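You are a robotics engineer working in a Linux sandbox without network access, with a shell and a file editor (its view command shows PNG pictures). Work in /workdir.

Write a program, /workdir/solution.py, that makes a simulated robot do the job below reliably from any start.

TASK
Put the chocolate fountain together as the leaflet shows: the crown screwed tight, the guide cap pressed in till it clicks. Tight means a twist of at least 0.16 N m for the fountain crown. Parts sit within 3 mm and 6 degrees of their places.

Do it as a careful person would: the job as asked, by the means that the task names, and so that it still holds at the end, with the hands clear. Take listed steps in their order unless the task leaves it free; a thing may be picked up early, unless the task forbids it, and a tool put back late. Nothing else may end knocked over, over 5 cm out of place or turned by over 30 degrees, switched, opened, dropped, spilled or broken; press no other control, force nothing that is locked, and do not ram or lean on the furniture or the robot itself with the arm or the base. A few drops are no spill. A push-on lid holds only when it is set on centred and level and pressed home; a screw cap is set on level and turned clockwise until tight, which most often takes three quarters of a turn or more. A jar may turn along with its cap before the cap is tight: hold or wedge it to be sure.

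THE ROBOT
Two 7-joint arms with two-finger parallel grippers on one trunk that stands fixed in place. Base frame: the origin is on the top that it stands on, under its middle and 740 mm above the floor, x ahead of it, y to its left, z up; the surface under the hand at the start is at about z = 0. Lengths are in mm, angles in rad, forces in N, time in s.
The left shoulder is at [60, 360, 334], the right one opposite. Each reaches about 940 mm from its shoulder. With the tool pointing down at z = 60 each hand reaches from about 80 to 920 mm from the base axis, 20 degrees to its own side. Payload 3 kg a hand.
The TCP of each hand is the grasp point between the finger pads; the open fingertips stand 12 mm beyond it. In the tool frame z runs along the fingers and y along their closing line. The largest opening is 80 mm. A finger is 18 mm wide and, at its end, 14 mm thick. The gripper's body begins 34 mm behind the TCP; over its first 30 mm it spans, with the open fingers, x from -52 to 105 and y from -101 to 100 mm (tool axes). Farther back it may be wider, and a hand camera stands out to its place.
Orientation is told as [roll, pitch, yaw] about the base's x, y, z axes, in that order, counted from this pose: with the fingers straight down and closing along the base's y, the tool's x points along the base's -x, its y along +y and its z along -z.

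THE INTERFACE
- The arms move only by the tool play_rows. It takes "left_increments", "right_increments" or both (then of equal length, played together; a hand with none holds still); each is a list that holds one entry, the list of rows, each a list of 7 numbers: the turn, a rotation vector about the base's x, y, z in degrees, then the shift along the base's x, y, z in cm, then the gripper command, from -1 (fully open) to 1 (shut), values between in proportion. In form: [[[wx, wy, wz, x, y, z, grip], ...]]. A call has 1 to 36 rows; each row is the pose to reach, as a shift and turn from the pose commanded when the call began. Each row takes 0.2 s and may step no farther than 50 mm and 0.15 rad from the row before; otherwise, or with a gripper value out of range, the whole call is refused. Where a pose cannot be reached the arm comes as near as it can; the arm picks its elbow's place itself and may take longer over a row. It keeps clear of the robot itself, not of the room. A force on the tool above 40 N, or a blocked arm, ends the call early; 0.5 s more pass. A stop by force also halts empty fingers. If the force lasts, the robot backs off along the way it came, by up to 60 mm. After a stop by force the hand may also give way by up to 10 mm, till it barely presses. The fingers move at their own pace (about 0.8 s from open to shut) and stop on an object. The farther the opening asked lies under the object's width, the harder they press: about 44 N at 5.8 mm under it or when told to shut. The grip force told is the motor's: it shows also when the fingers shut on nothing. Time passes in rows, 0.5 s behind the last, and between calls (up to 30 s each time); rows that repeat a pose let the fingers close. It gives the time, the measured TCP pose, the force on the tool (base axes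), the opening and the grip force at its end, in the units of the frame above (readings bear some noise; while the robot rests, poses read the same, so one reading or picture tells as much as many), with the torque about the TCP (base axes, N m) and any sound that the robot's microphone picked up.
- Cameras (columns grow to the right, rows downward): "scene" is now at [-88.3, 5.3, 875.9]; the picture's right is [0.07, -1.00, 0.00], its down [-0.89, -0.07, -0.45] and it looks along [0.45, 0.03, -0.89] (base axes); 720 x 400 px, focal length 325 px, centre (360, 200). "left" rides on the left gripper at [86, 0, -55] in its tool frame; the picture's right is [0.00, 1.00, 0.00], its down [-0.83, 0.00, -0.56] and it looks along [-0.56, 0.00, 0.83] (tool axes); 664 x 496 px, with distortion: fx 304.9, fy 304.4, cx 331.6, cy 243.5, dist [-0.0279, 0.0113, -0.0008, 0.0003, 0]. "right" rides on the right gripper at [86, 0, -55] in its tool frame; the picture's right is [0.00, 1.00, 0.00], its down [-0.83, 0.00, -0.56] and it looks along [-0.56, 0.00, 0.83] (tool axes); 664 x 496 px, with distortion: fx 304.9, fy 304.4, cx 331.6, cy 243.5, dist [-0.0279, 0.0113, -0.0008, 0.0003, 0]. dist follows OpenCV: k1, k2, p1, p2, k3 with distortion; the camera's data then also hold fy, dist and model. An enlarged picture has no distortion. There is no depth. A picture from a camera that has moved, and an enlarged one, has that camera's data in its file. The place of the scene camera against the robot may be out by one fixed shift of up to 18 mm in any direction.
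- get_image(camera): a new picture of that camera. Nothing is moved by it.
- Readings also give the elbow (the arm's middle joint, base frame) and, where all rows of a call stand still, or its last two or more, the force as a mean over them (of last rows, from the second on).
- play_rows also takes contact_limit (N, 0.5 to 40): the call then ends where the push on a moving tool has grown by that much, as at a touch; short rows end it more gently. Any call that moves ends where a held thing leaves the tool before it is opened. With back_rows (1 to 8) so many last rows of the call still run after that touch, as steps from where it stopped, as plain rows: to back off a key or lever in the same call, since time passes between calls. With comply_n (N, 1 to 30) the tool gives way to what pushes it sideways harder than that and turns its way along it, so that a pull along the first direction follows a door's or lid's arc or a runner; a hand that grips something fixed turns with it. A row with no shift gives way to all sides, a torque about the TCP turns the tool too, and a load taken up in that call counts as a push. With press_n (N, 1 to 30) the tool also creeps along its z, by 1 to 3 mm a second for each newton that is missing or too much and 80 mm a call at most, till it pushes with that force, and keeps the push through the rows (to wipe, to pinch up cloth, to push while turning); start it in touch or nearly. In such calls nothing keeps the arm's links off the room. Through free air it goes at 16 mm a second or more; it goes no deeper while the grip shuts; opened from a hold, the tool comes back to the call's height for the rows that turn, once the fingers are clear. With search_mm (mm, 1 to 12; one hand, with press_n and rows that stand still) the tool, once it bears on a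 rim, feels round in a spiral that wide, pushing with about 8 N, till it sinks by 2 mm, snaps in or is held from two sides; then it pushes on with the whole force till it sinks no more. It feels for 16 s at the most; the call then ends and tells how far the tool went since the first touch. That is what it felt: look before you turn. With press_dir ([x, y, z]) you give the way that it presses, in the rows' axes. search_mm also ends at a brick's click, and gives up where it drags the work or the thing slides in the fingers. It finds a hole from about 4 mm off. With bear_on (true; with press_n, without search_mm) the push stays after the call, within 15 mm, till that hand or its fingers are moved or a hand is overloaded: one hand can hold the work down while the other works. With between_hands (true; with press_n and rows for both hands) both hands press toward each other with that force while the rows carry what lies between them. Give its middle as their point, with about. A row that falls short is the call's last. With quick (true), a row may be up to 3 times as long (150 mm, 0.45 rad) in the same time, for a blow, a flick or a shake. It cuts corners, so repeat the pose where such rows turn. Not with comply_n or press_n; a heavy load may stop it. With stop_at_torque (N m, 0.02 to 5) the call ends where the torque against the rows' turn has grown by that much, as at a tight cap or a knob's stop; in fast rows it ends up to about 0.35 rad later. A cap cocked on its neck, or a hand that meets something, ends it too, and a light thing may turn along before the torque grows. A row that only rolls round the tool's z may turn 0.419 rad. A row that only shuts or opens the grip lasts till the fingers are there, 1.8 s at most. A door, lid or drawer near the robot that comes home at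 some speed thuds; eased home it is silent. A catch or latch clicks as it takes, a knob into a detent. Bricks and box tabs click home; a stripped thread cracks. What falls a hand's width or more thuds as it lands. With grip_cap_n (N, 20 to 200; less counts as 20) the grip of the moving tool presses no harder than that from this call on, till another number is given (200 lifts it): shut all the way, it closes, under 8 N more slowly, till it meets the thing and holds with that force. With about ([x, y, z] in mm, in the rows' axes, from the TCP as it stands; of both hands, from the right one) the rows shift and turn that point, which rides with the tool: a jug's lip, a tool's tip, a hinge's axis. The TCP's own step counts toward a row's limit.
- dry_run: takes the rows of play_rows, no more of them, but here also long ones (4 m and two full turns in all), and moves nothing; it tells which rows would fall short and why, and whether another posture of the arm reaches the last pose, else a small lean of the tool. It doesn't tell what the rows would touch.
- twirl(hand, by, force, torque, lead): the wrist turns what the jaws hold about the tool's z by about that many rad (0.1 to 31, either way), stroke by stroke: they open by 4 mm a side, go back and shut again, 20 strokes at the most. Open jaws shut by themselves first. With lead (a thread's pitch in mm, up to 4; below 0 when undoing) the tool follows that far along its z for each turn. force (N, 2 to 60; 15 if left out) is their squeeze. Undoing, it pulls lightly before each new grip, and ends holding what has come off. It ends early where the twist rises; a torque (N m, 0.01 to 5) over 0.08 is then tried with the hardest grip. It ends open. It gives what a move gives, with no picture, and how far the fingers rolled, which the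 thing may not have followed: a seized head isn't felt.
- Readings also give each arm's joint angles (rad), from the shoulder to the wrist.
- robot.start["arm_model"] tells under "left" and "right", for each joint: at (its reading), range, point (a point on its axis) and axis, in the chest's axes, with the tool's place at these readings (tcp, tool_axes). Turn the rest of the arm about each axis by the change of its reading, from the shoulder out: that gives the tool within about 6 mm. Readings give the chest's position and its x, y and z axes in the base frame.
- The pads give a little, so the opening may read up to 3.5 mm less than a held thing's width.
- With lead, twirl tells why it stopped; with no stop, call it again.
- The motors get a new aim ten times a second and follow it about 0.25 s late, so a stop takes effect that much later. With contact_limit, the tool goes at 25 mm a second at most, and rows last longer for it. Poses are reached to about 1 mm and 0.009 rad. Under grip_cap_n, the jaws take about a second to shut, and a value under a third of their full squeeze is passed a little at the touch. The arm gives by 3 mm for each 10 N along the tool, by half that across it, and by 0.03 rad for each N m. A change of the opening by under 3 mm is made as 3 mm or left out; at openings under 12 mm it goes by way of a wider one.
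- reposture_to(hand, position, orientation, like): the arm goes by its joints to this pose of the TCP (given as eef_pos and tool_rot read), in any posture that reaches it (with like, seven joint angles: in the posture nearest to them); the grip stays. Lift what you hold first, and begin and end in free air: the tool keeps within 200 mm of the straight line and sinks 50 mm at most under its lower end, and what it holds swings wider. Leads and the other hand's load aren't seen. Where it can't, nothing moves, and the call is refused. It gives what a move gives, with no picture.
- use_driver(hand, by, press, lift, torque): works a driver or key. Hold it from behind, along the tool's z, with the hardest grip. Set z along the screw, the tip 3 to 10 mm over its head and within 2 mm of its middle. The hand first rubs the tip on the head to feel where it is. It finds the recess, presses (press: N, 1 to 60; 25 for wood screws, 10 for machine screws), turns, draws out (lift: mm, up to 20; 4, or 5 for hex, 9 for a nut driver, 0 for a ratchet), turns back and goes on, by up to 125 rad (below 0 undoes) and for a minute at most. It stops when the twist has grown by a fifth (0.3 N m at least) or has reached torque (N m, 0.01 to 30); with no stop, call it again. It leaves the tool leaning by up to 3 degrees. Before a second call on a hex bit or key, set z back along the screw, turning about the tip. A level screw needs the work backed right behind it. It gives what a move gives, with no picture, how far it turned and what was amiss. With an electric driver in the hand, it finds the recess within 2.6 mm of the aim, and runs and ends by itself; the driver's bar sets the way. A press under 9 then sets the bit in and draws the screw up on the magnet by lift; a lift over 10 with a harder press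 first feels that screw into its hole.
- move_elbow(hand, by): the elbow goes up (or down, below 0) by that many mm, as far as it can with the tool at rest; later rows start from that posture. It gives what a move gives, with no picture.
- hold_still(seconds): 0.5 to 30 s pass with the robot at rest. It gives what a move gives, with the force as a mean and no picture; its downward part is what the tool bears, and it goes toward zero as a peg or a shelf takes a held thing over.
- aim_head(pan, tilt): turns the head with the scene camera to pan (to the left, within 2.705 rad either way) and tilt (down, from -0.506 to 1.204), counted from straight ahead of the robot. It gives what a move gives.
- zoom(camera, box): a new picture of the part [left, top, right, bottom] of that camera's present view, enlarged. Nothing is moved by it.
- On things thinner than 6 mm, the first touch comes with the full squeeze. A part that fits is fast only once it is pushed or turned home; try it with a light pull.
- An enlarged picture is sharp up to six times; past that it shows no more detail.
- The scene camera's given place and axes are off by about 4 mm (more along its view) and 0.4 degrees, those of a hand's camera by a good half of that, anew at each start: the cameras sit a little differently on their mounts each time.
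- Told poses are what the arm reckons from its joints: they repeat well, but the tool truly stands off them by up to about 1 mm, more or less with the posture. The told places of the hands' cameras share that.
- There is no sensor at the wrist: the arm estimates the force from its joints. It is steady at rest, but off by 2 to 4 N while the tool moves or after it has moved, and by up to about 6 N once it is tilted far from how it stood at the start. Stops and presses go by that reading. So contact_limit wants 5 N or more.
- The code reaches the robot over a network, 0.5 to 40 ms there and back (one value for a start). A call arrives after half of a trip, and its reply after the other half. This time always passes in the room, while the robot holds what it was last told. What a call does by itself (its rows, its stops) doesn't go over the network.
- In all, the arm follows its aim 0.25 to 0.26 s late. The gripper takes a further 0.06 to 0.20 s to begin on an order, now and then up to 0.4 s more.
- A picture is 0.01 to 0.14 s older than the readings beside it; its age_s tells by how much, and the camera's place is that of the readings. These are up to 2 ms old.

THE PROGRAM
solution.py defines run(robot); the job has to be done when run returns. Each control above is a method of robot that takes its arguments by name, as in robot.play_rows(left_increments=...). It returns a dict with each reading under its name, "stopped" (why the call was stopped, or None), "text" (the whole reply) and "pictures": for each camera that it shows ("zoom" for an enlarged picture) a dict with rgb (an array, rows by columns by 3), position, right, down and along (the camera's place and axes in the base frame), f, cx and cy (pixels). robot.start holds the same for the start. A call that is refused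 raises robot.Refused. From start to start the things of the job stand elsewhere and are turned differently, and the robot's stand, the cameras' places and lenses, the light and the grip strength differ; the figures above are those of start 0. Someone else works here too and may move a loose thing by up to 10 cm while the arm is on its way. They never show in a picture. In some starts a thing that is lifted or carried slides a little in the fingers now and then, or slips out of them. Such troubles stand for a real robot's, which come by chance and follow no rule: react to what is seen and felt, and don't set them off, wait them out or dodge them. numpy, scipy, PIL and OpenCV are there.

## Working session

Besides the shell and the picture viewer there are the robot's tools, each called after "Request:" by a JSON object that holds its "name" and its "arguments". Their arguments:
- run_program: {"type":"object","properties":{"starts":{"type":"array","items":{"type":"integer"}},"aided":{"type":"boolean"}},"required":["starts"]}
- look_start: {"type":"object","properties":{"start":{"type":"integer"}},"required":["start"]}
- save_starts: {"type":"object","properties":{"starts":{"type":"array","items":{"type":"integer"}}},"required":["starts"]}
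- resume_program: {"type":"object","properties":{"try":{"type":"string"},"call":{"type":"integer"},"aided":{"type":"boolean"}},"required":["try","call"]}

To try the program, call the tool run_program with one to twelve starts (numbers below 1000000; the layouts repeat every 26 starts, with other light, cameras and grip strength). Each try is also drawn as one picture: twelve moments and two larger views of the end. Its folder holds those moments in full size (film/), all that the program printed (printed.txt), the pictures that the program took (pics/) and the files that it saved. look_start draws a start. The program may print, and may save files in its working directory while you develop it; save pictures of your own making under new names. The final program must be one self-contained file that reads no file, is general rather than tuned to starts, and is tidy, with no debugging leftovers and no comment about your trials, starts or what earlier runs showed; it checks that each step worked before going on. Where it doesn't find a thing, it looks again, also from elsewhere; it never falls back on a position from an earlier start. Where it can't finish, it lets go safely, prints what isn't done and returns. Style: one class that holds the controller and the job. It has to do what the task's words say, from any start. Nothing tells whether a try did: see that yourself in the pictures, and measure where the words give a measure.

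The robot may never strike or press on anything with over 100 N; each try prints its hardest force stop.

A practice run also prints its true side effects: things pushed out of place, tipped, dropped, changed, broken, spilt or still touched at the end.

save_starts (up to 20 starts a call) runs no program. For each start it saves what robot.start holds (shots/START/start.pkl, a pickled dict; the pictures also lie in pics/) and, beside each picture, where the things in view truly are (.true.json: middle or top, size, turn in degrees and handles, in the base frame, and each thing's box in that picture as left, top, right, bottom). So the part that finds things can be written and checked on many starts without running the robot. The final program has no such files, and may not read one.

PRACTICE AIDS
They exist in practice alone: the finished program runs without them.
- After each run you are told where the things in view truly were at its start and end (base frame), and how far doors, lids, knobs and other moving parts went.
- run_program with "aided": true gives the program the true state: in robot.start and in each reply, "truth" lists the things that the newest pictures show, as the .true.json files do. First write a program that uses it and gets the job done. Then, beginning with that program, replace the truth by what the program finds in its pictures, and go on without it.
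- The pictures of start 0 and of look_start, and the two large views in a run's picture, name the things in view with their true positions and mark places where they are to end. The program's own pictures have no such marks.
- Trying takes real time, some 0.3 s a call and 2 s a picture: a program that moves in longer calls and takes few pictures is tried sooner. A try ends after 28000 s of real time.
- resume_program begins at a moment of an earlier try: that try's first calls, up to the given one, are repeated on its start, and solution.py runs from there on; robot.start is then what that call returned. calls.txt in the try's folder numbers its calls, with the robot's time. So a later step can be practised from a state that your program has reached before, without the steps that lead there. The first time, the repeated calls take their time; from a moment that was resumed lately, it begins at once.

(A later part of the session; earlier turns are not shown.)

View /workdir/tmp/m0.png

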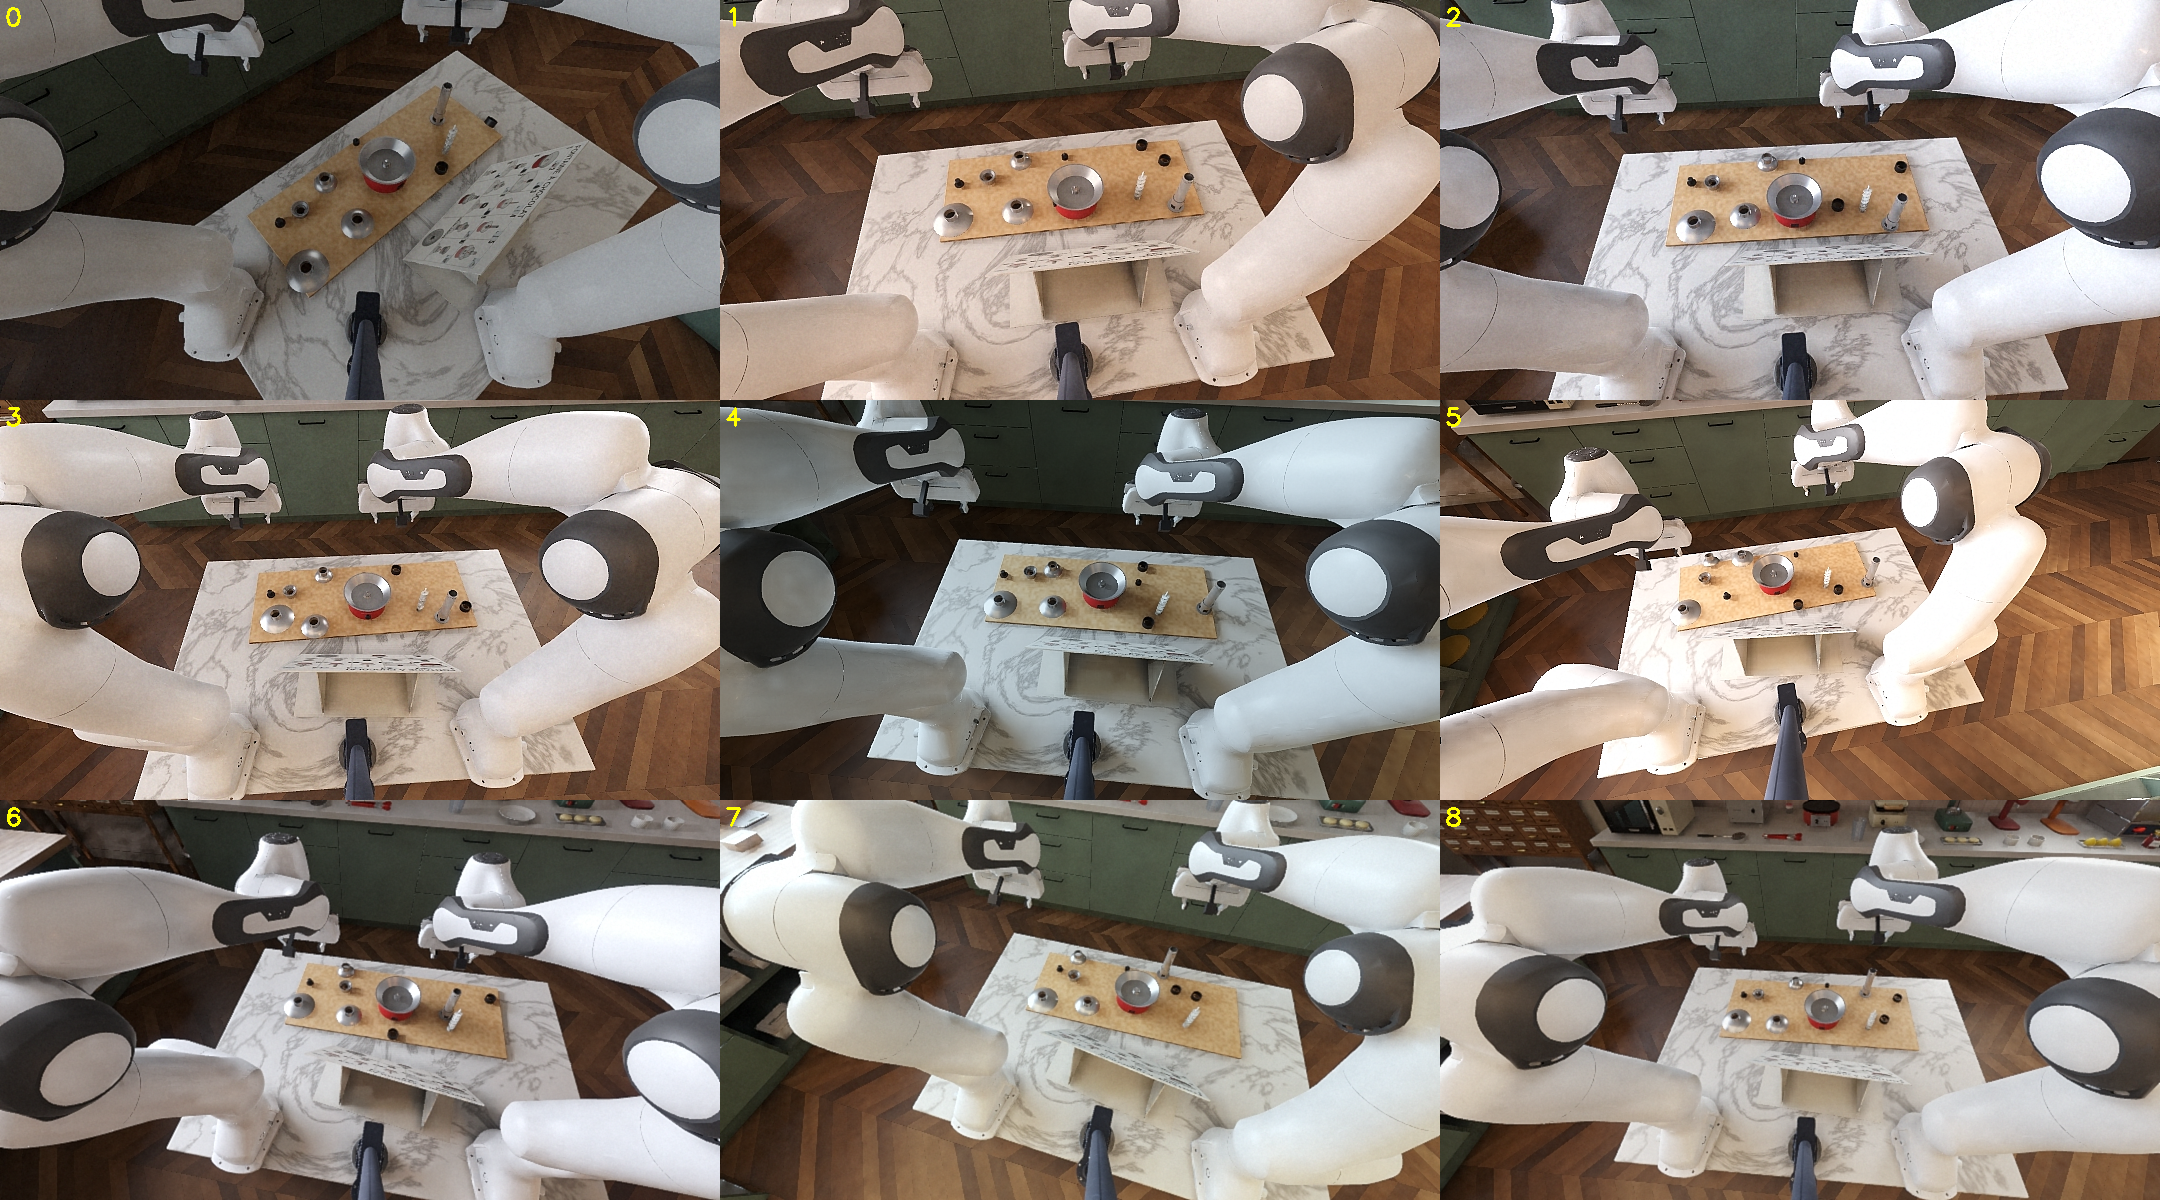

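```bash
cd /workdir; cat > dev/lay2.py <<'E'
import json,pickle,numpy as np
ab={'fountain base':'base','drive coupling':'coup','white auger':'aug','riser tube':'tube','large tier':'L','middle tier':'M','small tier':'S','black spacer':'sp','fountain crown':'crown','guide cap':'cap','fountain board':'BOARD','fountain leaflet':'leaf'}
for s in range(26):
    T={}
    for c in ['scene','left','right']:
        for t in json.load(open(f'shots/{s}/pics/000_{c}.true.json'))['things']:
            T[(t['name'],tuple(t['centre']))]=t
    print(s,' '.join('%s(%d,%d%s%s)'%(ab.get(t['name'],t['name']),t['centre'][0],t['centre'][1],',y%d'%t['yaw'] if ab.get(t['name']) in('BOARD','leaf') else '',',TILT%d'%t['tilt'] if t['tilt'] else ('' if t['foot_top_z'][0]==12 or ab.get(t['name']) in('BOARD','leaf') else ',Z%d'%t['foot_top_z'][0])) for t in T.values()))
E
python3 dev/lay2.py
cat > solution.py <<'E'
import numpy as np
def run(robot):
    r=robot.zoom(camera='scene',box=[400,135,600,290])
    r=robot.zoom(camera='scene',box=[470,135,590,215])
    r=robot.zoom(camera='scene',box=[430,180,550,260])
    r=robot.zoom(camera='scene',box=[400,210,520,290])
    print(r['text'])
    print({k:v for k,v in r['pictures']['zoom'].items() if k!='rgb'}, r['pictures']['zoom']['rgb'].shape)
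E
```

```text
0 base(441,-29) coup(553,68) aug(539,-213) tube(670,-193) L(135,162) sp(667,-367,TILT32) M(278,42) sp(473,-197) S(401,148) crown(300,205) cap(260,257) BOARD(448,-22,y135) leaf(284,-295,y140)
1 base(442,-70) coup(617,-57) aug(431,-259) tube(386,-368) L(432,296) sp(554,-379) M(435,106) sp(629,-321) S(623,90) crown(561,192) cap(555,283) BOARD(506,-60,y89)
2 base(448,-23) coup(639,-58) aug(435,-230) tube(379,-304) L(413,276) sp(588,-384) M(440,129) sp(453,-156) S(641,59) crown(560,235) cap(572,305) BOARD(505,-30,y90) leaf(227,-82,y90)
3 base(475,-59) coup(604,-58) aug(444,-244) tube(408,-317) L(437,256) sp(624,-183) M(400,124) sp(442,-408) S(618,97) crown(538,217) cap(536,288) BOARD(509,-42,y91) leaf(193,-37,y86)
4 base(495,-30) coup(555,-165) aug(435,-230) tube(465,-390) L(424,319) sp(629,-183) M(430,135) sp(388,-192) S(589,156) crown(560,235) cap(547,334) BOARD(505,-30,y90) leaf(221,-65,y90)
5 base(501,-14) coup(627,-123) aug(446,-216) tube(434,-388) L(424,342) sp(417,-260) M(654,111) sp(377,-89) S(664,247,TILT18) crown(561,265) cap(464,182) BOARD(511,-14,y91) leaf(217,-1,y84)
6 base(504,-29) coup(621,-73) aug(441,-228) tube(498,-214) L(453,329) sp(384,-28) M(441,137) sp(592,-380) S(646,188) crown(557,173) cap(559,316) BOARD(514,-29,y89) leaf(194,-25,y83)
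7 base(499,-25) coup(642,24) aug(443,-226) tube(657,-122) L(410,310) sp(586,-178) M(431,138) sp(577,-256) S(647,237) crown(541,224) cap(564,291) BOARD(509,-25,y91)
8 base(474,-49) coup(641,-63) aug(434,-228) tube(612,-232) L(434,307) sp(475,-297) M(431,137) sp(589,-368) S(644,79) crown(562,237) cap(558,302) BOARD(505,-28,y90)
9 base(437,-47) coup(578,-154) aug(435,-230) tube(473,-333) L(408,344,TILT1) sp(617,-249) M(654,229) sp(490,-429,TILT32) S(408,119) crown(545,250) cap(545,315) BOARD(505,-30,y90) leaf(207,-36,y91)
10 base(463,-37) coup(625,-106) aug(426,-243) tube(378,-429) L(417,326) sp(629,-244) M(399,142) sp(554,-187) S(620,78) crown(565,197) cap(554,313) BOARD(497,-44,y90)
11 base(431,-103) coup(638,-101) aug(435,-230) tube(614,-196) L(440,270) sp(577,-410) M(460,114) sp(391,-384) S(624,318) crown(566,219) cap(545,315) BOARD(505,-30,y90) leaf(200,54,y95)
12 base(507,-9) coup(637,24) aug(431,-226) tube(455,-384) L(413,309) sp(379,-390) M(428,139) sp(543,-393) S(586,-174) crown(548,223) cap(568,343) BOARD(502,-26,y90)
13 base(466,-115) coup(602,-61) aug(451,-254) tube(557,-339) L(422,299) sp(605,-421) M(431,107) sp(667,-88) S(584,100) crown(572,212) cap(547,307) BOARD(519,-53,y90) leaf(242,-103,y88)
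14 base(400,-18) coup(351,-131) aug(216,-117) tube(74,-170) L(603,308) sp(288,-336) M(470,145) sp(202,-349) S(593,-41) crown(633,124) cap(573,74) BOARD(407,-25,y45)
15 base(640,-267,TILT6) coup(619,-112) aug(430,-226) tube(389,-368) L(466,342) sp(558,-423,TILT31) M(393,132) sp(473,-153) S(624,70) crown(522,161) cap(562,296) BOARD(497,-25,y91) leaf(213,-80,y88)
16 base(493,38) coup(633,-38) aug(428,-160) tube(502,-245) L(415,377) sp(606,-139) M(652,353) sp(608,-289) S(631,211) crown(540,295) cap(539,379) BOARD(503,38,y89) leaf(199,-18,y98)
17 base(490,-17) coup(605,-64) aug(428,-217) tube(384,-342) L(438,283) sp(422,-135) M(637,369,TILT10) sp(609,-369) S(633,122) crown(558,247) cap(490,188) BOARD(500,-17,y89) leaf(210,-62,y92)
18 base(457,-81) coup(604,-33) aug(435,-230) tube(403,-341) L(448,321) sp(480,-219) M(430,135) sp(613,-208) S(641,62) crown(520,178) cap(558,345) BOARD(505,-30,y90) leaf(218,-47,y93)
19 base(629,122) coup(598,-137) aug(438,-205) tube(627,-236) L(446,343) sp(603,-376) M(487,-42) sp(363,-356) S(675,-52,TILT16) crown(575,256) cap(562,337) BOARD(513,-7,y89) leaf(210,-76,y91)
20 base(495,-30) coup(608,-60) aug(435,-230) tube(640,-257) L(443,336) sp(481,-391) M(430,135) sp(595,-330) S(606,160) crown(509,225) cap(569,294) BOARD(505,-30,y90) leaf(188,-41,y91)
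21 base(435,-7) coup(573,49) aug(549,-202) tube(683,-41) L(146,176) sp(785,-186) M(282,47) sp(521,-273) S(417,226) crown(300,210) cap(317,141) BOARD(453,-13,y136) leaf(306,-308,y146)
22 base(440,-112) coup(629,-69) aug(434,-233) tube(496,-343) L(408,313) sp(590,57) M(422,132) sp(627,-204) S(480,25) crown(561,163) cap(563,312) BOARD(500,-32,y91) leaf(203,-82,y88)
23 base(441,-97) coup(606,-156) aug(440,-229) tube(496,-300) L(455,324) sp(667,-209,TILT35) M(392,105) sp(436,-403) S(523,96) crown(559,238) cap(561,334) BOARD(507,-28,y91)
24 base(467,-82) coup(614,-77) aug(432,-273) tube(382,-408) L(408,278) sp(575,-403) M(430,92) sp(566,-225) S(623,56) crown(564,156) cap(524,228) BOARD(503,-73,y90) leaf(190,-46,y84)
25 base(495,-84) coup(630,-170) aug(446,-236) tube(446,-385) L(428,279) sp(510,-274) M(675,158,TILT14) sp(630,-380) S(457,136) crown(557,257) cap(547,332) BOARD(516,-36,y90) leaf(218,-91,y85)
```

Request:
{"name": "run_program", "arguments": {"starts": [0]}}

```text
start 0: the program ran to its end; ended at 0 s after 4 calls; force stops 0; side effects: none; picture: runs/003_start0/film.png
truly, at the start (base frame, mm): fountain base middle [441.0, -29.0, 55.0], turned 135.0 degrees; drive coupling middle [553.0, 68.0, 25.0], turned -145.0 degrees; white auger middle [539.0, -213.0, 77.0], turned 135.0 degrees; riser tube middle [670.0, -193.0, 86.0], turned -50.0 degrees; large tier middle [135.0, 162.0, 30.0], turned -96.0 degrees; black spacer middle [667.0, -367.0, 18.0], turned 53.0 degrees; middle tier middle [278.0, 42.0, 30.0], turned 135.0 degrees; black spacer middle [473.0, -197.0, 22.0], turned 114.0 degrees; small tier middle [401.0, 148.0, 30.0], turned 156.0 degrees; fountain crown middle [300.0, 205.0, 25.0], turned 135.0 degrees; guide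 cap middle [260.0, 257.0, 27.0], turned 61.0 degrees; fountain board middle [448.0, -22.0, 12.0], turned 135.0 degrees; fountain leaflet middle [284.0, -295.0, 133.0], turned 140.0 degrees
truly, at the end (base frame, mm): fountain base middle [441.0, -29.0, 55.0], turned 135.0 degrees; drive coupling middle [553.0, 68.0, 25.0], turned -145.0 degrees; white auger middle [539.0, -213.0, 77.0], turned 135.0 degrees; riser tube middle [670.0, -193.0, 86.0], turned -50.0 degrees; large tier middle [135.0, 162.0, 30.0], turned -96.0 degrees; black spacer middle [667.0, -367.0, 18.0], turned 53.0 degrees; middle tier middle [278.0, 42.0, 30.0], turned 135.0 degrees; black spacer middle [473.0, -197.0, 22.0], turned 114.0 degrees; small tier middle [401.0, 148.0, 30.0], turned 156.0 degrees; fountain crown middle [300.0, 205.0, 25.0], turned 135.0 degrees; guide cap middle [260.0, 257.0, 27.0], turned 61.0 degrees; fountain board middle [448.0, -22.0, 12.0], turned 135.0 degrees; fountain leaflet middle [284.0, -295.0, 133.0], turned 140.0 degrees
5.00 times; it has an f, cx and cy of its own
{'position': array([-88.3,   5.4, 875.9]), 'right': array([ 0.0745, -0.9972,  0.    ]), 'down': array([-0.8887, -0.0664, -0.4537]), 'along': array([ 0.4524,  0.0338, -0.8912]), 'f': 1625.4, 'cx': -140.0, 'cy': -50.0, 'age_s': 0.032} (400, 720, 3)
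```

```bash
cd /workdir; ls -R runs/003_start0; cat runs/003_start0/calls.txt
```

```text
runs/003_start0:
calls.txt
film
film.png
pics
printed.txt
solution.py

runs/003_start0/film:
00_0s.png
01_0s.png
02_0s.png
03_0s.png
04_0s.png
05_0s.png
06_0s.png
07_0s.png
08_0s.png
09_0s.png
10_0s.png
11_0s.png

runs/003_start0/pics:
000_left.json
000_left.png
000_right.json
000_right.png
000_scene.json
000_scene.png
001_zoom.json
001_zoom.png
002_zoom.json
002_zoom.png
003_zoom.json
003_zoom.png
004_zoom.json
004_zoom.png
1 0.0 s zoom
2 0.1 s zoom
3 0.1 s zoom
4 0.2 s zoom
```

View /workdir/runs/003_start0/pics/001_zoom.png

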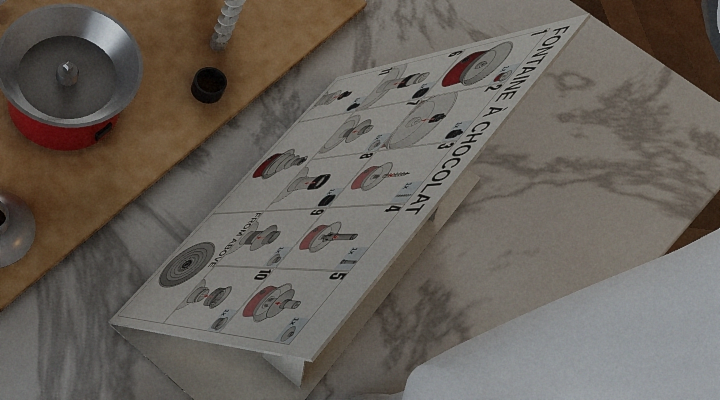

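View /workdir/runs/003_start0/film.png

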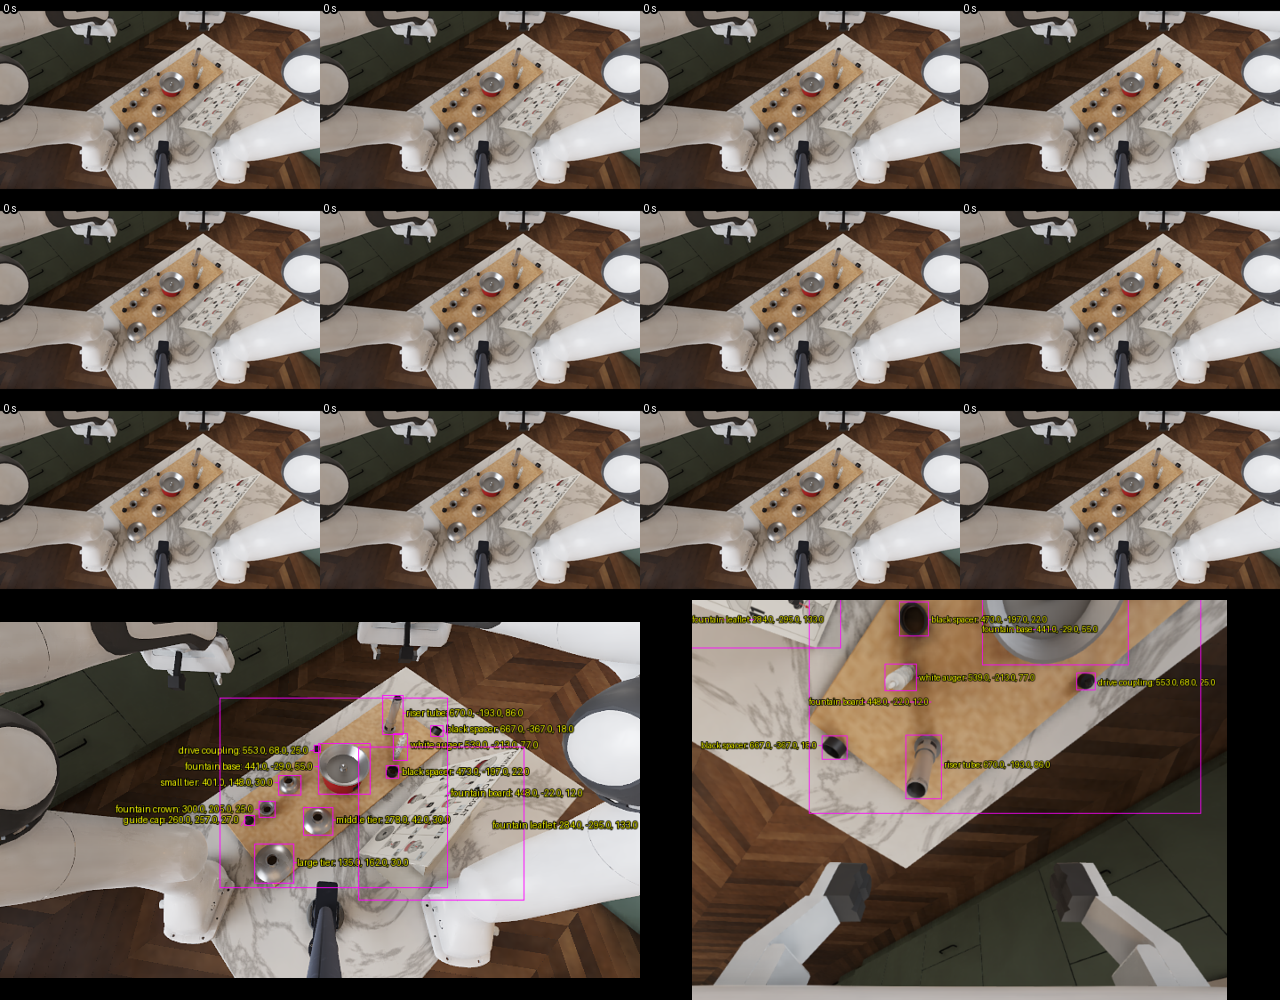

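```bash
cd /workdir; cat > dev/lib.py <<'E'
import numpy as np, cv2, json
from scipy.spatial.transform import Rotation as Rot
R0=np.diag([-1.,1,-1])
def rpy(r=0,p=0,y=0): return Rot.from_euler('xyz',[r,p,y]).as_matrix()@R0
CAM=np.array([86.,0,-55]); ALONG=np.array([-0.5623,0,0.8270])
class B:
    def __init__(s,robot):
        s.r=robot; s.last=dict(robot.start); s.grip={'left':-1,'right':-1}
        for h in s.grip:
            if h+'_finger_gap' in s.last and s.last[h+'_grip_force']>5: s.grip[h]=1
    def pos(s,h): return np.array(s.last[h+'_eef_pos'],float)
    def rot(s,h): return rpy(*s.last[h+'_tool_rot'])
    def call(s,name,**k):
        r=getattr(s.r,name)(**k); s.last.update(r); return r
    def show(s,h,tag=''):
        L=s.last
        print(tag,'t',L['time'],'pos',L[h+'_eef_pos'],'rot',L[h+'_tool_rot'],'F',L[h+'_force'],'T',L[h+'_wrist_torque'],'gap',L[h+'_finger_gap'],L[h+'_grip_force'],'J',L[h+'_joint angles'],'stop',L['stopped'])
        extra=[l for l in L['text'].split('\n') if not l.startswith(('left_','right_','time','chest','head'))]
        if extra: print('    ',extra)
    def move(s,h,p=None,R=None,grip=None,step=45,astep=0.14,hold=0,**k):
        p0,Rr=s.pos(h),s.rot(h)
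        p=p0 if p is None else np.array(p,float); R=Rr if R is None else R
        if grip is not None: s.grip[h]=grip
        w=Rot.from_matrix(R@Rr.T).as_rotvec(); d=p-p0
        n=int(max(1,np.ceil(np.linalg.norm(d)/step),np.ceil(np.linalg.norm(w)/astep)))
        if n+hold>36:
            s.move(h,p0+d/2,Rot.from_rotvec(w/2).as_matrix()@Rr,step=step,astep=astep,**k)
            return s.move(h,p,R,step=step,astep=astep,hold=hold,**k)
        rows=[[*np.degrees(w*i/n),*(d*i/n/10),s.grip[h]] for i in range(1,n+1)]
        rows+=[rows[-1]]*hold
        return s.call('play_rows',**{h+'_increments':[[[float(x) for x in r] for r in rows]]},**k)
    def rel(s,h,d,w=(0,0,0),grip=None,n=1,hold=0,**k):
        if grip is not None: s.grip[h]=grip
        d=np.array(d,float);w=np.array(w,float)
        rows=[[*np.degrees(w*i/n),*(d*i/n/10),s.grip[h]] for i in range(1,n+1)]
        rows+=[rows[-1]]*hold
        return s.call('play_rows',**{h+'_increments':[[[float(x) for x in r] for r in rows]]},**k)
    def look(s,h,target,R,dist):
        p=np.array(target,float)-R@ALONG*dist-R@CAM
        return s.move(h,p,R)
def g(gap): return float(np.clip(1-gap/40,-1,1))
E
cat > dev/e1.py <<'E'
def run(robot):
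    b=B(robot);h='right'
    r=b.move(h,[600,-132,400],rpy(0,0,-1.1)); b.show(h); print(r['text'],r['pictures'].keys())
    r=b.move(h,[520,-132,400],rpy(0,0,-2.27)); b.show(h)
    R=Rot.from_euler('z',-2.27).as_matrix()@rpy(0,-0.35,0)
    b.look(h,[300,-275,135],R,300); b.show(h)
    robot.get_image(camera=h)
    for y in (70,190,310):
        for x in (80,240,400):
            robot.zoom(camera=h,box=[x,y,x+186,y+139])
E
cat dev/lib.py dev/e1.py > solution.py
```

```text
(no output)
```

Request:
{"name": "run_program", "arguments": {"starts": [0]}}

```text
start 0: the program ran to its end; ended at 9 s after 13 calls; force stops 0; side effects: none; picture: runs/004_start0/film.png
truly, at the start (base frame, mm): fountain base middle [441.0, -29.0, 55.0], turned 135.0 degrees; drive coupling middle [553.0, 68.0, 25.0], turned -145.0 degrees; white auger middle [539.0, -213.0, 77.0], turned 135.0 degrees; riser tube middle [670.0, -193.0, 86.0], turned -50.0 degrees; large tier middle [135.0, 162.0, 30.0], turned -96.0 degrees; black spacer middle [667.0, -367.0, 18.0], turned 53.0 degrees; middle tier middle [278.0, 42.0, 30.0], turned 135.0 degrees; black spacer middle [473.0, -197.0, 22.0], turned 114.0 degrees; small tier middle [401.0, 148.0, 30.0], turned 156.0 degrees; fountain crown middle [300.0, 205.0, 25.0], turned 135.0 degrees; guide cap middle [260.0, 257.0, 27.0], turned 61.0 degrees; fountain board middle [448.0, -22.0, 12.0], turned 135.0 degrees; fountain leaflet middle [284.0, -295.0, 133.0], turned 140.0 degrees
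truly, at the end (base frame, mm): fountain base middle [441.0, -29.0, 55.0], turned 135.0 degrees; drive coupling middle [553.0, 68.0, 25.0], turned -145.0 degrees; white auger middle [539.0, -213.0, 77.0], turned 135.0 degrees; riser tube middle [670.0, -193.0, 86.0], turned -50.0 degrees; large tier middle [135.0, 162.0, 30.0], turned -96.0 degrees; black spacer middle [667.0, -367.0, 18.0], turned 53.0 degrees; middle tier middle [278.0, 42.0, 30.0], turned 135.0 degrees; black spacer middle [473.0, -197.0, 22.0], turned 114.0 degrees; small tier middle [401.0, 148.0, 30.0], turned 156.0 degrees; fountain crown middle [300.0, 205.0, 25.0], turned 135.0 degrees; guide cap middle [260.0, 257.0, 27.0], turned 61.0 degrees; fountain leaflet middle [284.0, -295.0, 133.0], turned 140.0 degrees; fountain board middle [448.0, -22.0, 12.0], turned 135.0 degrees
 t 2.2 pos [599.6, -132.5, 399.6] rot [-0.005, -0.002, -1.103] F [0.2, -0.6, 0.6] T [0.22, 0.07, -0.31] gap 80.0 0.0 J [0.332, 0.08, 0.072, 1.792, -0.009, 1.276, 1.506] stop None
     ["right joints allow a turn about the tool's z of: [0.524, -5.061]"]
time: 2.2
left_eef_pos: [501.2, 356.0, 347.8]
left_tool_rot: [0.0, 0.0, 0.0]
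left_force: [0.0, 0.0, -0.1]
left_wrist_torque: [-0.01, 0.0, 0.0]
left_finger_gap: 80.0
left_grip_force: 0.0
left_joint angles: [0.012, -0.333, -0.003, 2.386, -0.002, 1.089, 0.01]
left_elbow: [35.0, 360.9, 660.0]
right_eef_pos: [599.6, -132.5, 399.6]
right_tool_rot: [-0.005, -0.002, -1.103]
right_force: [0.2, -0.6, 0.6]
right_wrist_torque: [0.22, 0.07, -0.31]
right_finger_gap: 80.0
right_grip_force: 0.0
right_joint angles: [0.332, 0.08, 0.072, 1.792, -0.009, 1.276, 1.506]
right_elbow: [160.0, -320.0, 642.0]
right joints allow a turn about the tool's z of: [0.524, -5.061]
chest position: [0.0, 0.2, 334.1]
chest axes: [[1.0, 0.0, 0.0], [0.0, 1.0, 0.0], [0.0, 0.0, 1.0]]
head pan, tilt: [0.075, 1.1] dict_keys([])
 t 7.1 pos [519.8, -131.8, 400.3] rot [0.005, 0.0, -2.269] F [-0.2, 0.2, -0.6] T [0.19, -0.12, -0.11] gap 80.0 0.0 J [1.895, 1.04, -1.958, 1.979, 0.929, 1.663, 2.044] stop None
     ["right joints allow a turn about the tool's z of: [0.175, -6.283]"]
 t 8.8 pos [415.6, -159.3, 308.7] rot [0.002, -0.283, -2.267] F [-0.4, -0.8, 0.6] T [0.27, -0.14, -0.08] gap 80.0 0.0 J [2.155, 1.115, -1.915, 2.286, 0.763, 1.648, 2.07] stop None
     ["right hand out of reach, approached as far as the arm can: row 4 (row 4: the arm would meet the robot's body; short by 31.0 mm and 0.07 rad)", "right joints allow a turn about the tool's z of: [0.0, -6.283]"]
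```

```bash
cd /workdir; ls runs/004_start0/pics; python3 -c "
import cv2,glob,numpy as np
f=sorted(glob.glob('runs/004_start0/pics/*zoom.png'))
ims=[cv2.imread(x) for x in f]
m=np.vstack([np.hstack(ims[r*3:r*3+3]) for r in range(3)])[::-1,::-1]
cv2.imwrite('tmp/a.png',m)"
```

```text
000_left.json
000_left.png
000_right.json
000_right.png
000_scene.json
000_scene.png
005_right.json
005_right.png
006_zoom.json
006_zoom.png
007_zoom.json
007_zoom.png
008_zoom.json
008_zoom.png
009_zoom.json
009_zoom.png
010_zoom.json
010_zoom.png
011_zoom.json
011_zoom.png
012_zoom.json
012_zoom.png
013_zoom.json
013_zoom.png
014_zoom.json
014_zoom.png
```

View /workdir/tmp/a.png

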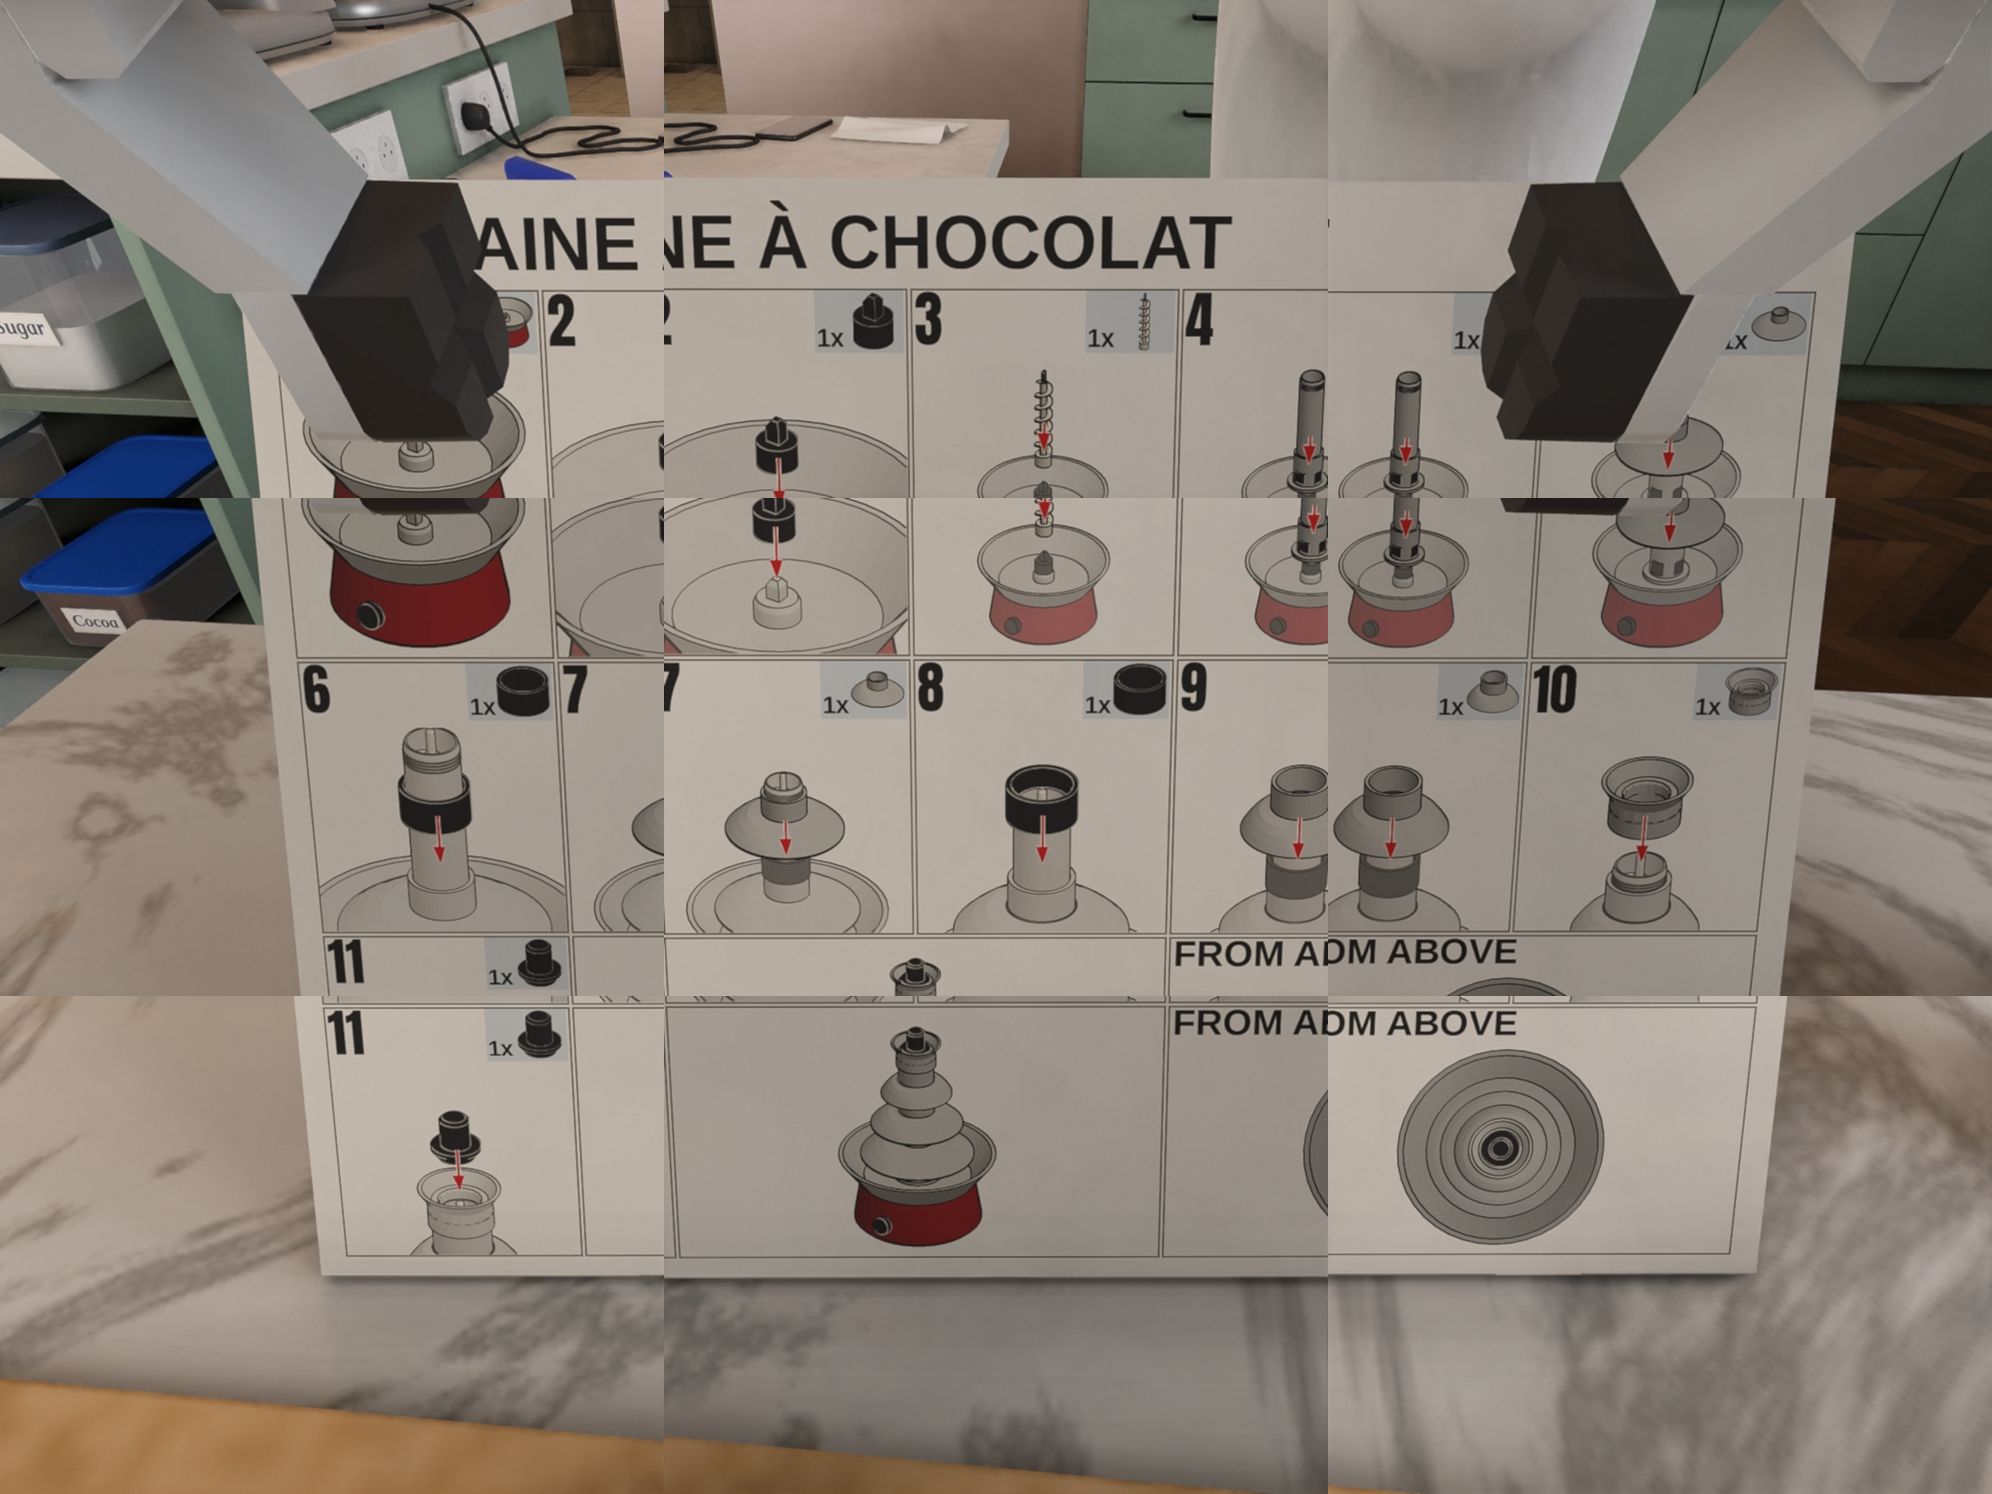

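```bash
cd /workdir; cat >> dev/lib.py <<'E'
class V(B):
    def __init__(s,robot):
        B.__init__(s,robot); s.mount={}
        for h in ('left','right'):
            s.mount[h]=(CAM,np.array([[0,1,0],[-0.827,0,-0.5623],[-0.5623,0,0.827]]).T)
    def cam(s,h):
        R=s.rot(h); t,M=s.mount[h]
        return s.pos(h)+R@t,R@M
    def zoom_at(s,h,p,rad):
        c,M=s.cam(h); q=M.T@(np.array(p,float)-c)
        u,v=331.6+304.9*q[0]/q[2],243.5+304.9*q[1]/q[2]
        hh=max(41.3,rad*304.9/q[2]); w=hh*664/496
        u=np.clip(u,w,664-w); v=np.clip(v,hh,496-hh)
        return s.r.zoom(camera=h,box=[float(u-w),float(v-hh),float(u+w),float(v+hh)])
    def goto(s,h,p,R,z=300):
        q=s.pos(h)
        s.move(h,[q[0],q[1],max(z,q[2])]); s.move(h,[p[0],p[1],max(z,p[2])],R); s.move(h,p,R)
    def view(s,h,target,R,elev,dist,az=0):
        d=np.array([-np.cos(elev)*np.cos(az),-np.cos(elev)*np.sin(az),np.sin(elev)])*dist
        s.goto(h,np.array(target)+d-R@CAM,R)
E
cat > dev/e2.py <<'E'
def run(robot):
    b=V(robot)
    h='right'
    b.move('left',[450,400,400])
    for name,t,rad,dist in [('shaft',[495,-30,80],25,150),('coup',[608,-60,25],20,170),('aug',[435,-230,130],25,150),('tube',[640,-257,150],30,130),('sp',[481,-391,22],25,170)]:
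        b.view(h,t,rpy(0,0.3,0),np.pi/2,dist); b.show(h,name); b.zoom_at(h,t,rad)
    for name,t,rad,dist,el,az in [('shaft',[495,-30,75],25,160,0.7,0),('coup',[608,-60,25],20,200,0.7,0.9),('aug',[435,-230,77],75,250,0.5,0.9),('tube',[640,-257,86],85,250,0.3,0.3),('sp',[481,-391,22],25,200,0.7,0.0)]:
        b.view(h,t,Rot.from_euler('z',az).as_matrix()@rpy(0,-0.4,0),el,dist,az); b.show(h,name); b.zoom_at(h,t,rad)
        if name=='aug':
            b.zoom_at(h,[435,-230,25],20);b.zoom_at(h,[435,-230,125],20)
        if name=='tube':
            b.zoom_at(h,[640,-257,35],20);b.zoom_at(h,[640,-257,140],20)
        if name=='shaft': b.zoom_at(h,[495,-30,60],85)
    b.goto(h,[450,-400,400],rpy())
    h='left'
    for name,t,rad,dist in [('L',[443,336,30],62,150),('crown',[509,225,25],30,150),('cap',[569,294,27],20,150)]:
        b.view(h,t,rpy(0,0.3,0),np.pi/2,dist); b.show(h,name); b.zoom_at(h,t,rad)
    for name,t,rad,dist,el,az in [('L',[443,336,30],50,220,0.4,0),('M',[430,135,30],45,220,0.45,-1.2),('S',[606,160,30],35,220,0.4,-1.2),('crown',[509,225,25],25,220,0.4,-0.5),('cap',[569,294,27],20,220,0.4,-0.8)]:
        b.view(h,t,Rot.from_euler('z',az).as_matrix()@rpy(0,-0.4,0),el,dist,az); b.show(h,name); b.zoom_at(h,t,rad)
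E
cat dev/lib.py dev/e2.py > solution.py
cat > dev/sheet.py <<'E'
import cv2,glob,sys,numpy as np
# sheet.py glob out cols [flip] [scale] [from] [to]
f=sorted(glob.glob(sys.argv[1])); cols=int(sys.argv[3]); flip=len(sys.argv)>4 and sys.argv[4]=='1'; sc=float(sys.argv[5]) if len(sys.argv)>5 else 1
if len(sys.argv)>6: f=f[int(sys.argv[6]):int(sys.argv[7])]
ims=[]
for x in f:
    im=cv2.imread(x); im=cv2.resize(im,(int(664*sc),int(496*sc)),interpolation=cv2.INTER_AREA)
    if flip: im=im[::-1,::-1].copy()
    cv2.putText(im,x.split('/')[-1][:-4],(3,14),0,0.5,(0,255,255),1); ims.append(im)
while len(ims)%cols: ims.append(ims[0]*0)
cv2.imwrite(sys.argv[2],np.vstack([np.hstack(ims[r:r+cols]) for r in range(0,len(ims),cols)]))
E
```

```text
(no output)
```

Request:
{"name": "run_program", "arguments": {"starts": [20]}}

```text
start 20: the program ran to its end; ended at 95 s after 81 calls; force stops 0; side effects: none; picture: runs/005_start20/film.png
truly, at the start (base frame, mm): fountain base middle [495.0, -30.0, 55.0], turned 90.0 degrees; drive coupling middle [608.0, -60.0, 25.0], turned -34.0 degrees; white auger middle [435.0, -230.0, 77.0], turned 90.0 degrees; riser tube middle [640.0, -257.0, 86.0], turned -138.0 degrees; large tier middle [443.0, 336.0, 30.0], turned -96.0 degrees; black spacer middle [481.0, -391.0, 22.0], turned 150.0 degrees; middle tier middle [430.0, 135.0, 30.0], turned 90.0 degrees; black spacer middle [595.0, -330.0, 22.0], turned -158.0 degrees; small tier middle [606.0, 160.0, 30.0], turned 9.0 degrees; fountain crown middle [509.0, 225.0, 25.0], turned 176.0 degrees; guide cap middle [569.0, 294.0, 27.0], turned -1.0 degrees; fountain board middle [505.0, -30.0, 12.0], turned 90.0 degrees; fountain leaflet middle [188.0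, -41.0, 133.0], turned 91.0 degrees
truly, at the end (base frame, mm): fountain base middle [495.0, -30.0, 55.0], turned 90.0 degrees; drive coupling middle [608.0, -60.0, 25.0], turned -34.0 degrees; white auger middle [435.0, -230.0, 77.0], turned 90.0 degrees; riser tube middle [640.0, -257.0, 86.0], turned -138.0 degrees; large tier middle [443.0, 336.0, 30.0], turned -96.0 degrees; black spacer middle [481.0, -391.0, 22.0], turned 150.0 degrees; middle tier middle [430.0, 135.0, 30.0], turned 90.0 degrees; black spacer middle [595.0, -330.0, 22.0], turned -158.0 degrees; small tier middle [606.0, 160.0, 30.0], turned 9.0 degrees; fountain crown middle [509.0, 225.0, 25.0], turned 176.0 degrees; guide cap middle [569.0, 294.0, 27.0], turned -1.0 degrees; fountain board middle [505.0, -30.0, 12.0], turned 90.0 degrees
    ["right joints allow a turn about the tool's z of: [3.316, -2.443]"]
sp t 45.5 pos [428.3, -391.2, 133.3] rot [-0.005, -0.398, 0.002] F [0.1, 1.4, 0.3] T [0.0, 0.15, 0.1] gap 79.9 0.0 J [-1.281, -1.047, 1.595, 2.871, 1.869, 0.873, -1.218] stop None
     ["right joints allow a turn about the tool's z of: [4.887, -2.094]"]
L t 52.3 pos [508.8, 336.0, 102.8] rot [-0.002, 0.299, -0.007] F [-1.1, 2.0, 1.2] T [-0.01, -0.26, 0.03] gap 79.9 0.0 J [0.007, 0.265, 0.04, 2.351, 0.003, 0.822, 0.038] stop None
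     ["left joints allow a turn about the tool's z of: [3.84, -2.094]"]
crown t 58.0 pos [575.2, 223.9, 95.4] rot [0.002, 0.302, 0.007] F [1.1, 2.4, -0.3] T [-0.05, 0.07, 0.26] gap 79.9 0.0 J [0.122, 0.466, 0.12, 2.046, 0.021, 0.927, 0.23] stop None
     ["left joints allow a turn about the tool's z of: [4.538, -2.443]"]
cap t 62.4 pos [634.0, 293.3, 98.3] rot [0.0, 0.298, -0.007] F [-0.3, 2.6, 1.3] T [0.04, -0.24, 0.16] gap 79.9 0.0 J [0.047, 0.567, 0.065, 1.855, -0.007, 1.016, 0.105] stop None
     ["left joints allow a turn about the tool's z of: [4.363, -2.618]"]
L t 68.9 pos [344.5, 334.6, 300.5] rot [0.0, -0.389, 0.002] F [-0.3, 2.0, 0.9] T [-0.08, -0.14, 0.02] gap 79.9 0.1 J [1.04, -1.691, -0.876, 3.033, -1.204, 1.531, 0.934] stop None
     ['left hand out of reach, approached as far as the arm can: row 1 (row 1: joint 2, 4 at its end (1 is at the shoulder); short by 40.0 mm and 0.0 rad)', "left joints allow a turn about the tool's z of: [4.538, -1.047]"]
M t 76.5 pos [394.2, 226.6, 108.2] rot [0.004, -0.402, -1.204] F [-0.7, 1.9, 2.3] T [-0.08, -0.01, 0.07] gap 79.9 0.1 J [0.583, -0.023, -0.119, 2.826, 1.449, 0.264, -2.143] stop None
     ["left joints allow a turn about the tool's z of: [1.396, -4.189]"]
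S t 82.6 pos [569.0, 255.3, 98.5] rot [0.004, -0.405, -1.198] F [-0.7, 1.1, 2.3] T [0.02, -0.17, -0.02] gap 79.9 0.0 J [0.176, 0.318, 0.028, 2.37, 0.991, 0.393, -1.913] stop None
     ["left joints allow a turn about the tool's z of: [3.316, -4.014]"]
crown t 88.5 pos [419.8, 274.2, 93.9] rot [0.004, -0.402, -0.503] F [-1.0, 0.9, 1.5] T [-0.05, -0.17, 0.1] gap 79.9 0.1 J [0.773, 0.124, -0.358, 2.674, 2.192, 0.086, -2.257] stop None
     ["left joints allow a turn about the tool's z of: [2.094, -5.236]"]
cap t 94.7 pos [497.8, 367.9, 96.4] rot [0.0, -0.4, -0.799] F [-1.0, 2.1, 0.5] T [-0.08, -0.16, 0.01] gap 79.9 0.0 J [0.255, 0.178, -0.211, 2.597, 1.354, 0.312, -2.044] stop None
     ["left joints allow a turn about the tool's z of: [1.571, -4.014]"]
```

```bash
cd /workdir; python3 dev/sheet.py 'runs/005_start20/pics/*zoom.png' tmp/a.png 3 1 1 0 9; python3 dev/sheet.py 'runs/005_start20/pics/*zoom.png' tmp/b.png 3 1 1 9 15; python3 dev/sheet.py 'runs/005_start20/pics/*zoom.png' tmp/c.png 3 1 1 15 24
```

```text
(no output)
```

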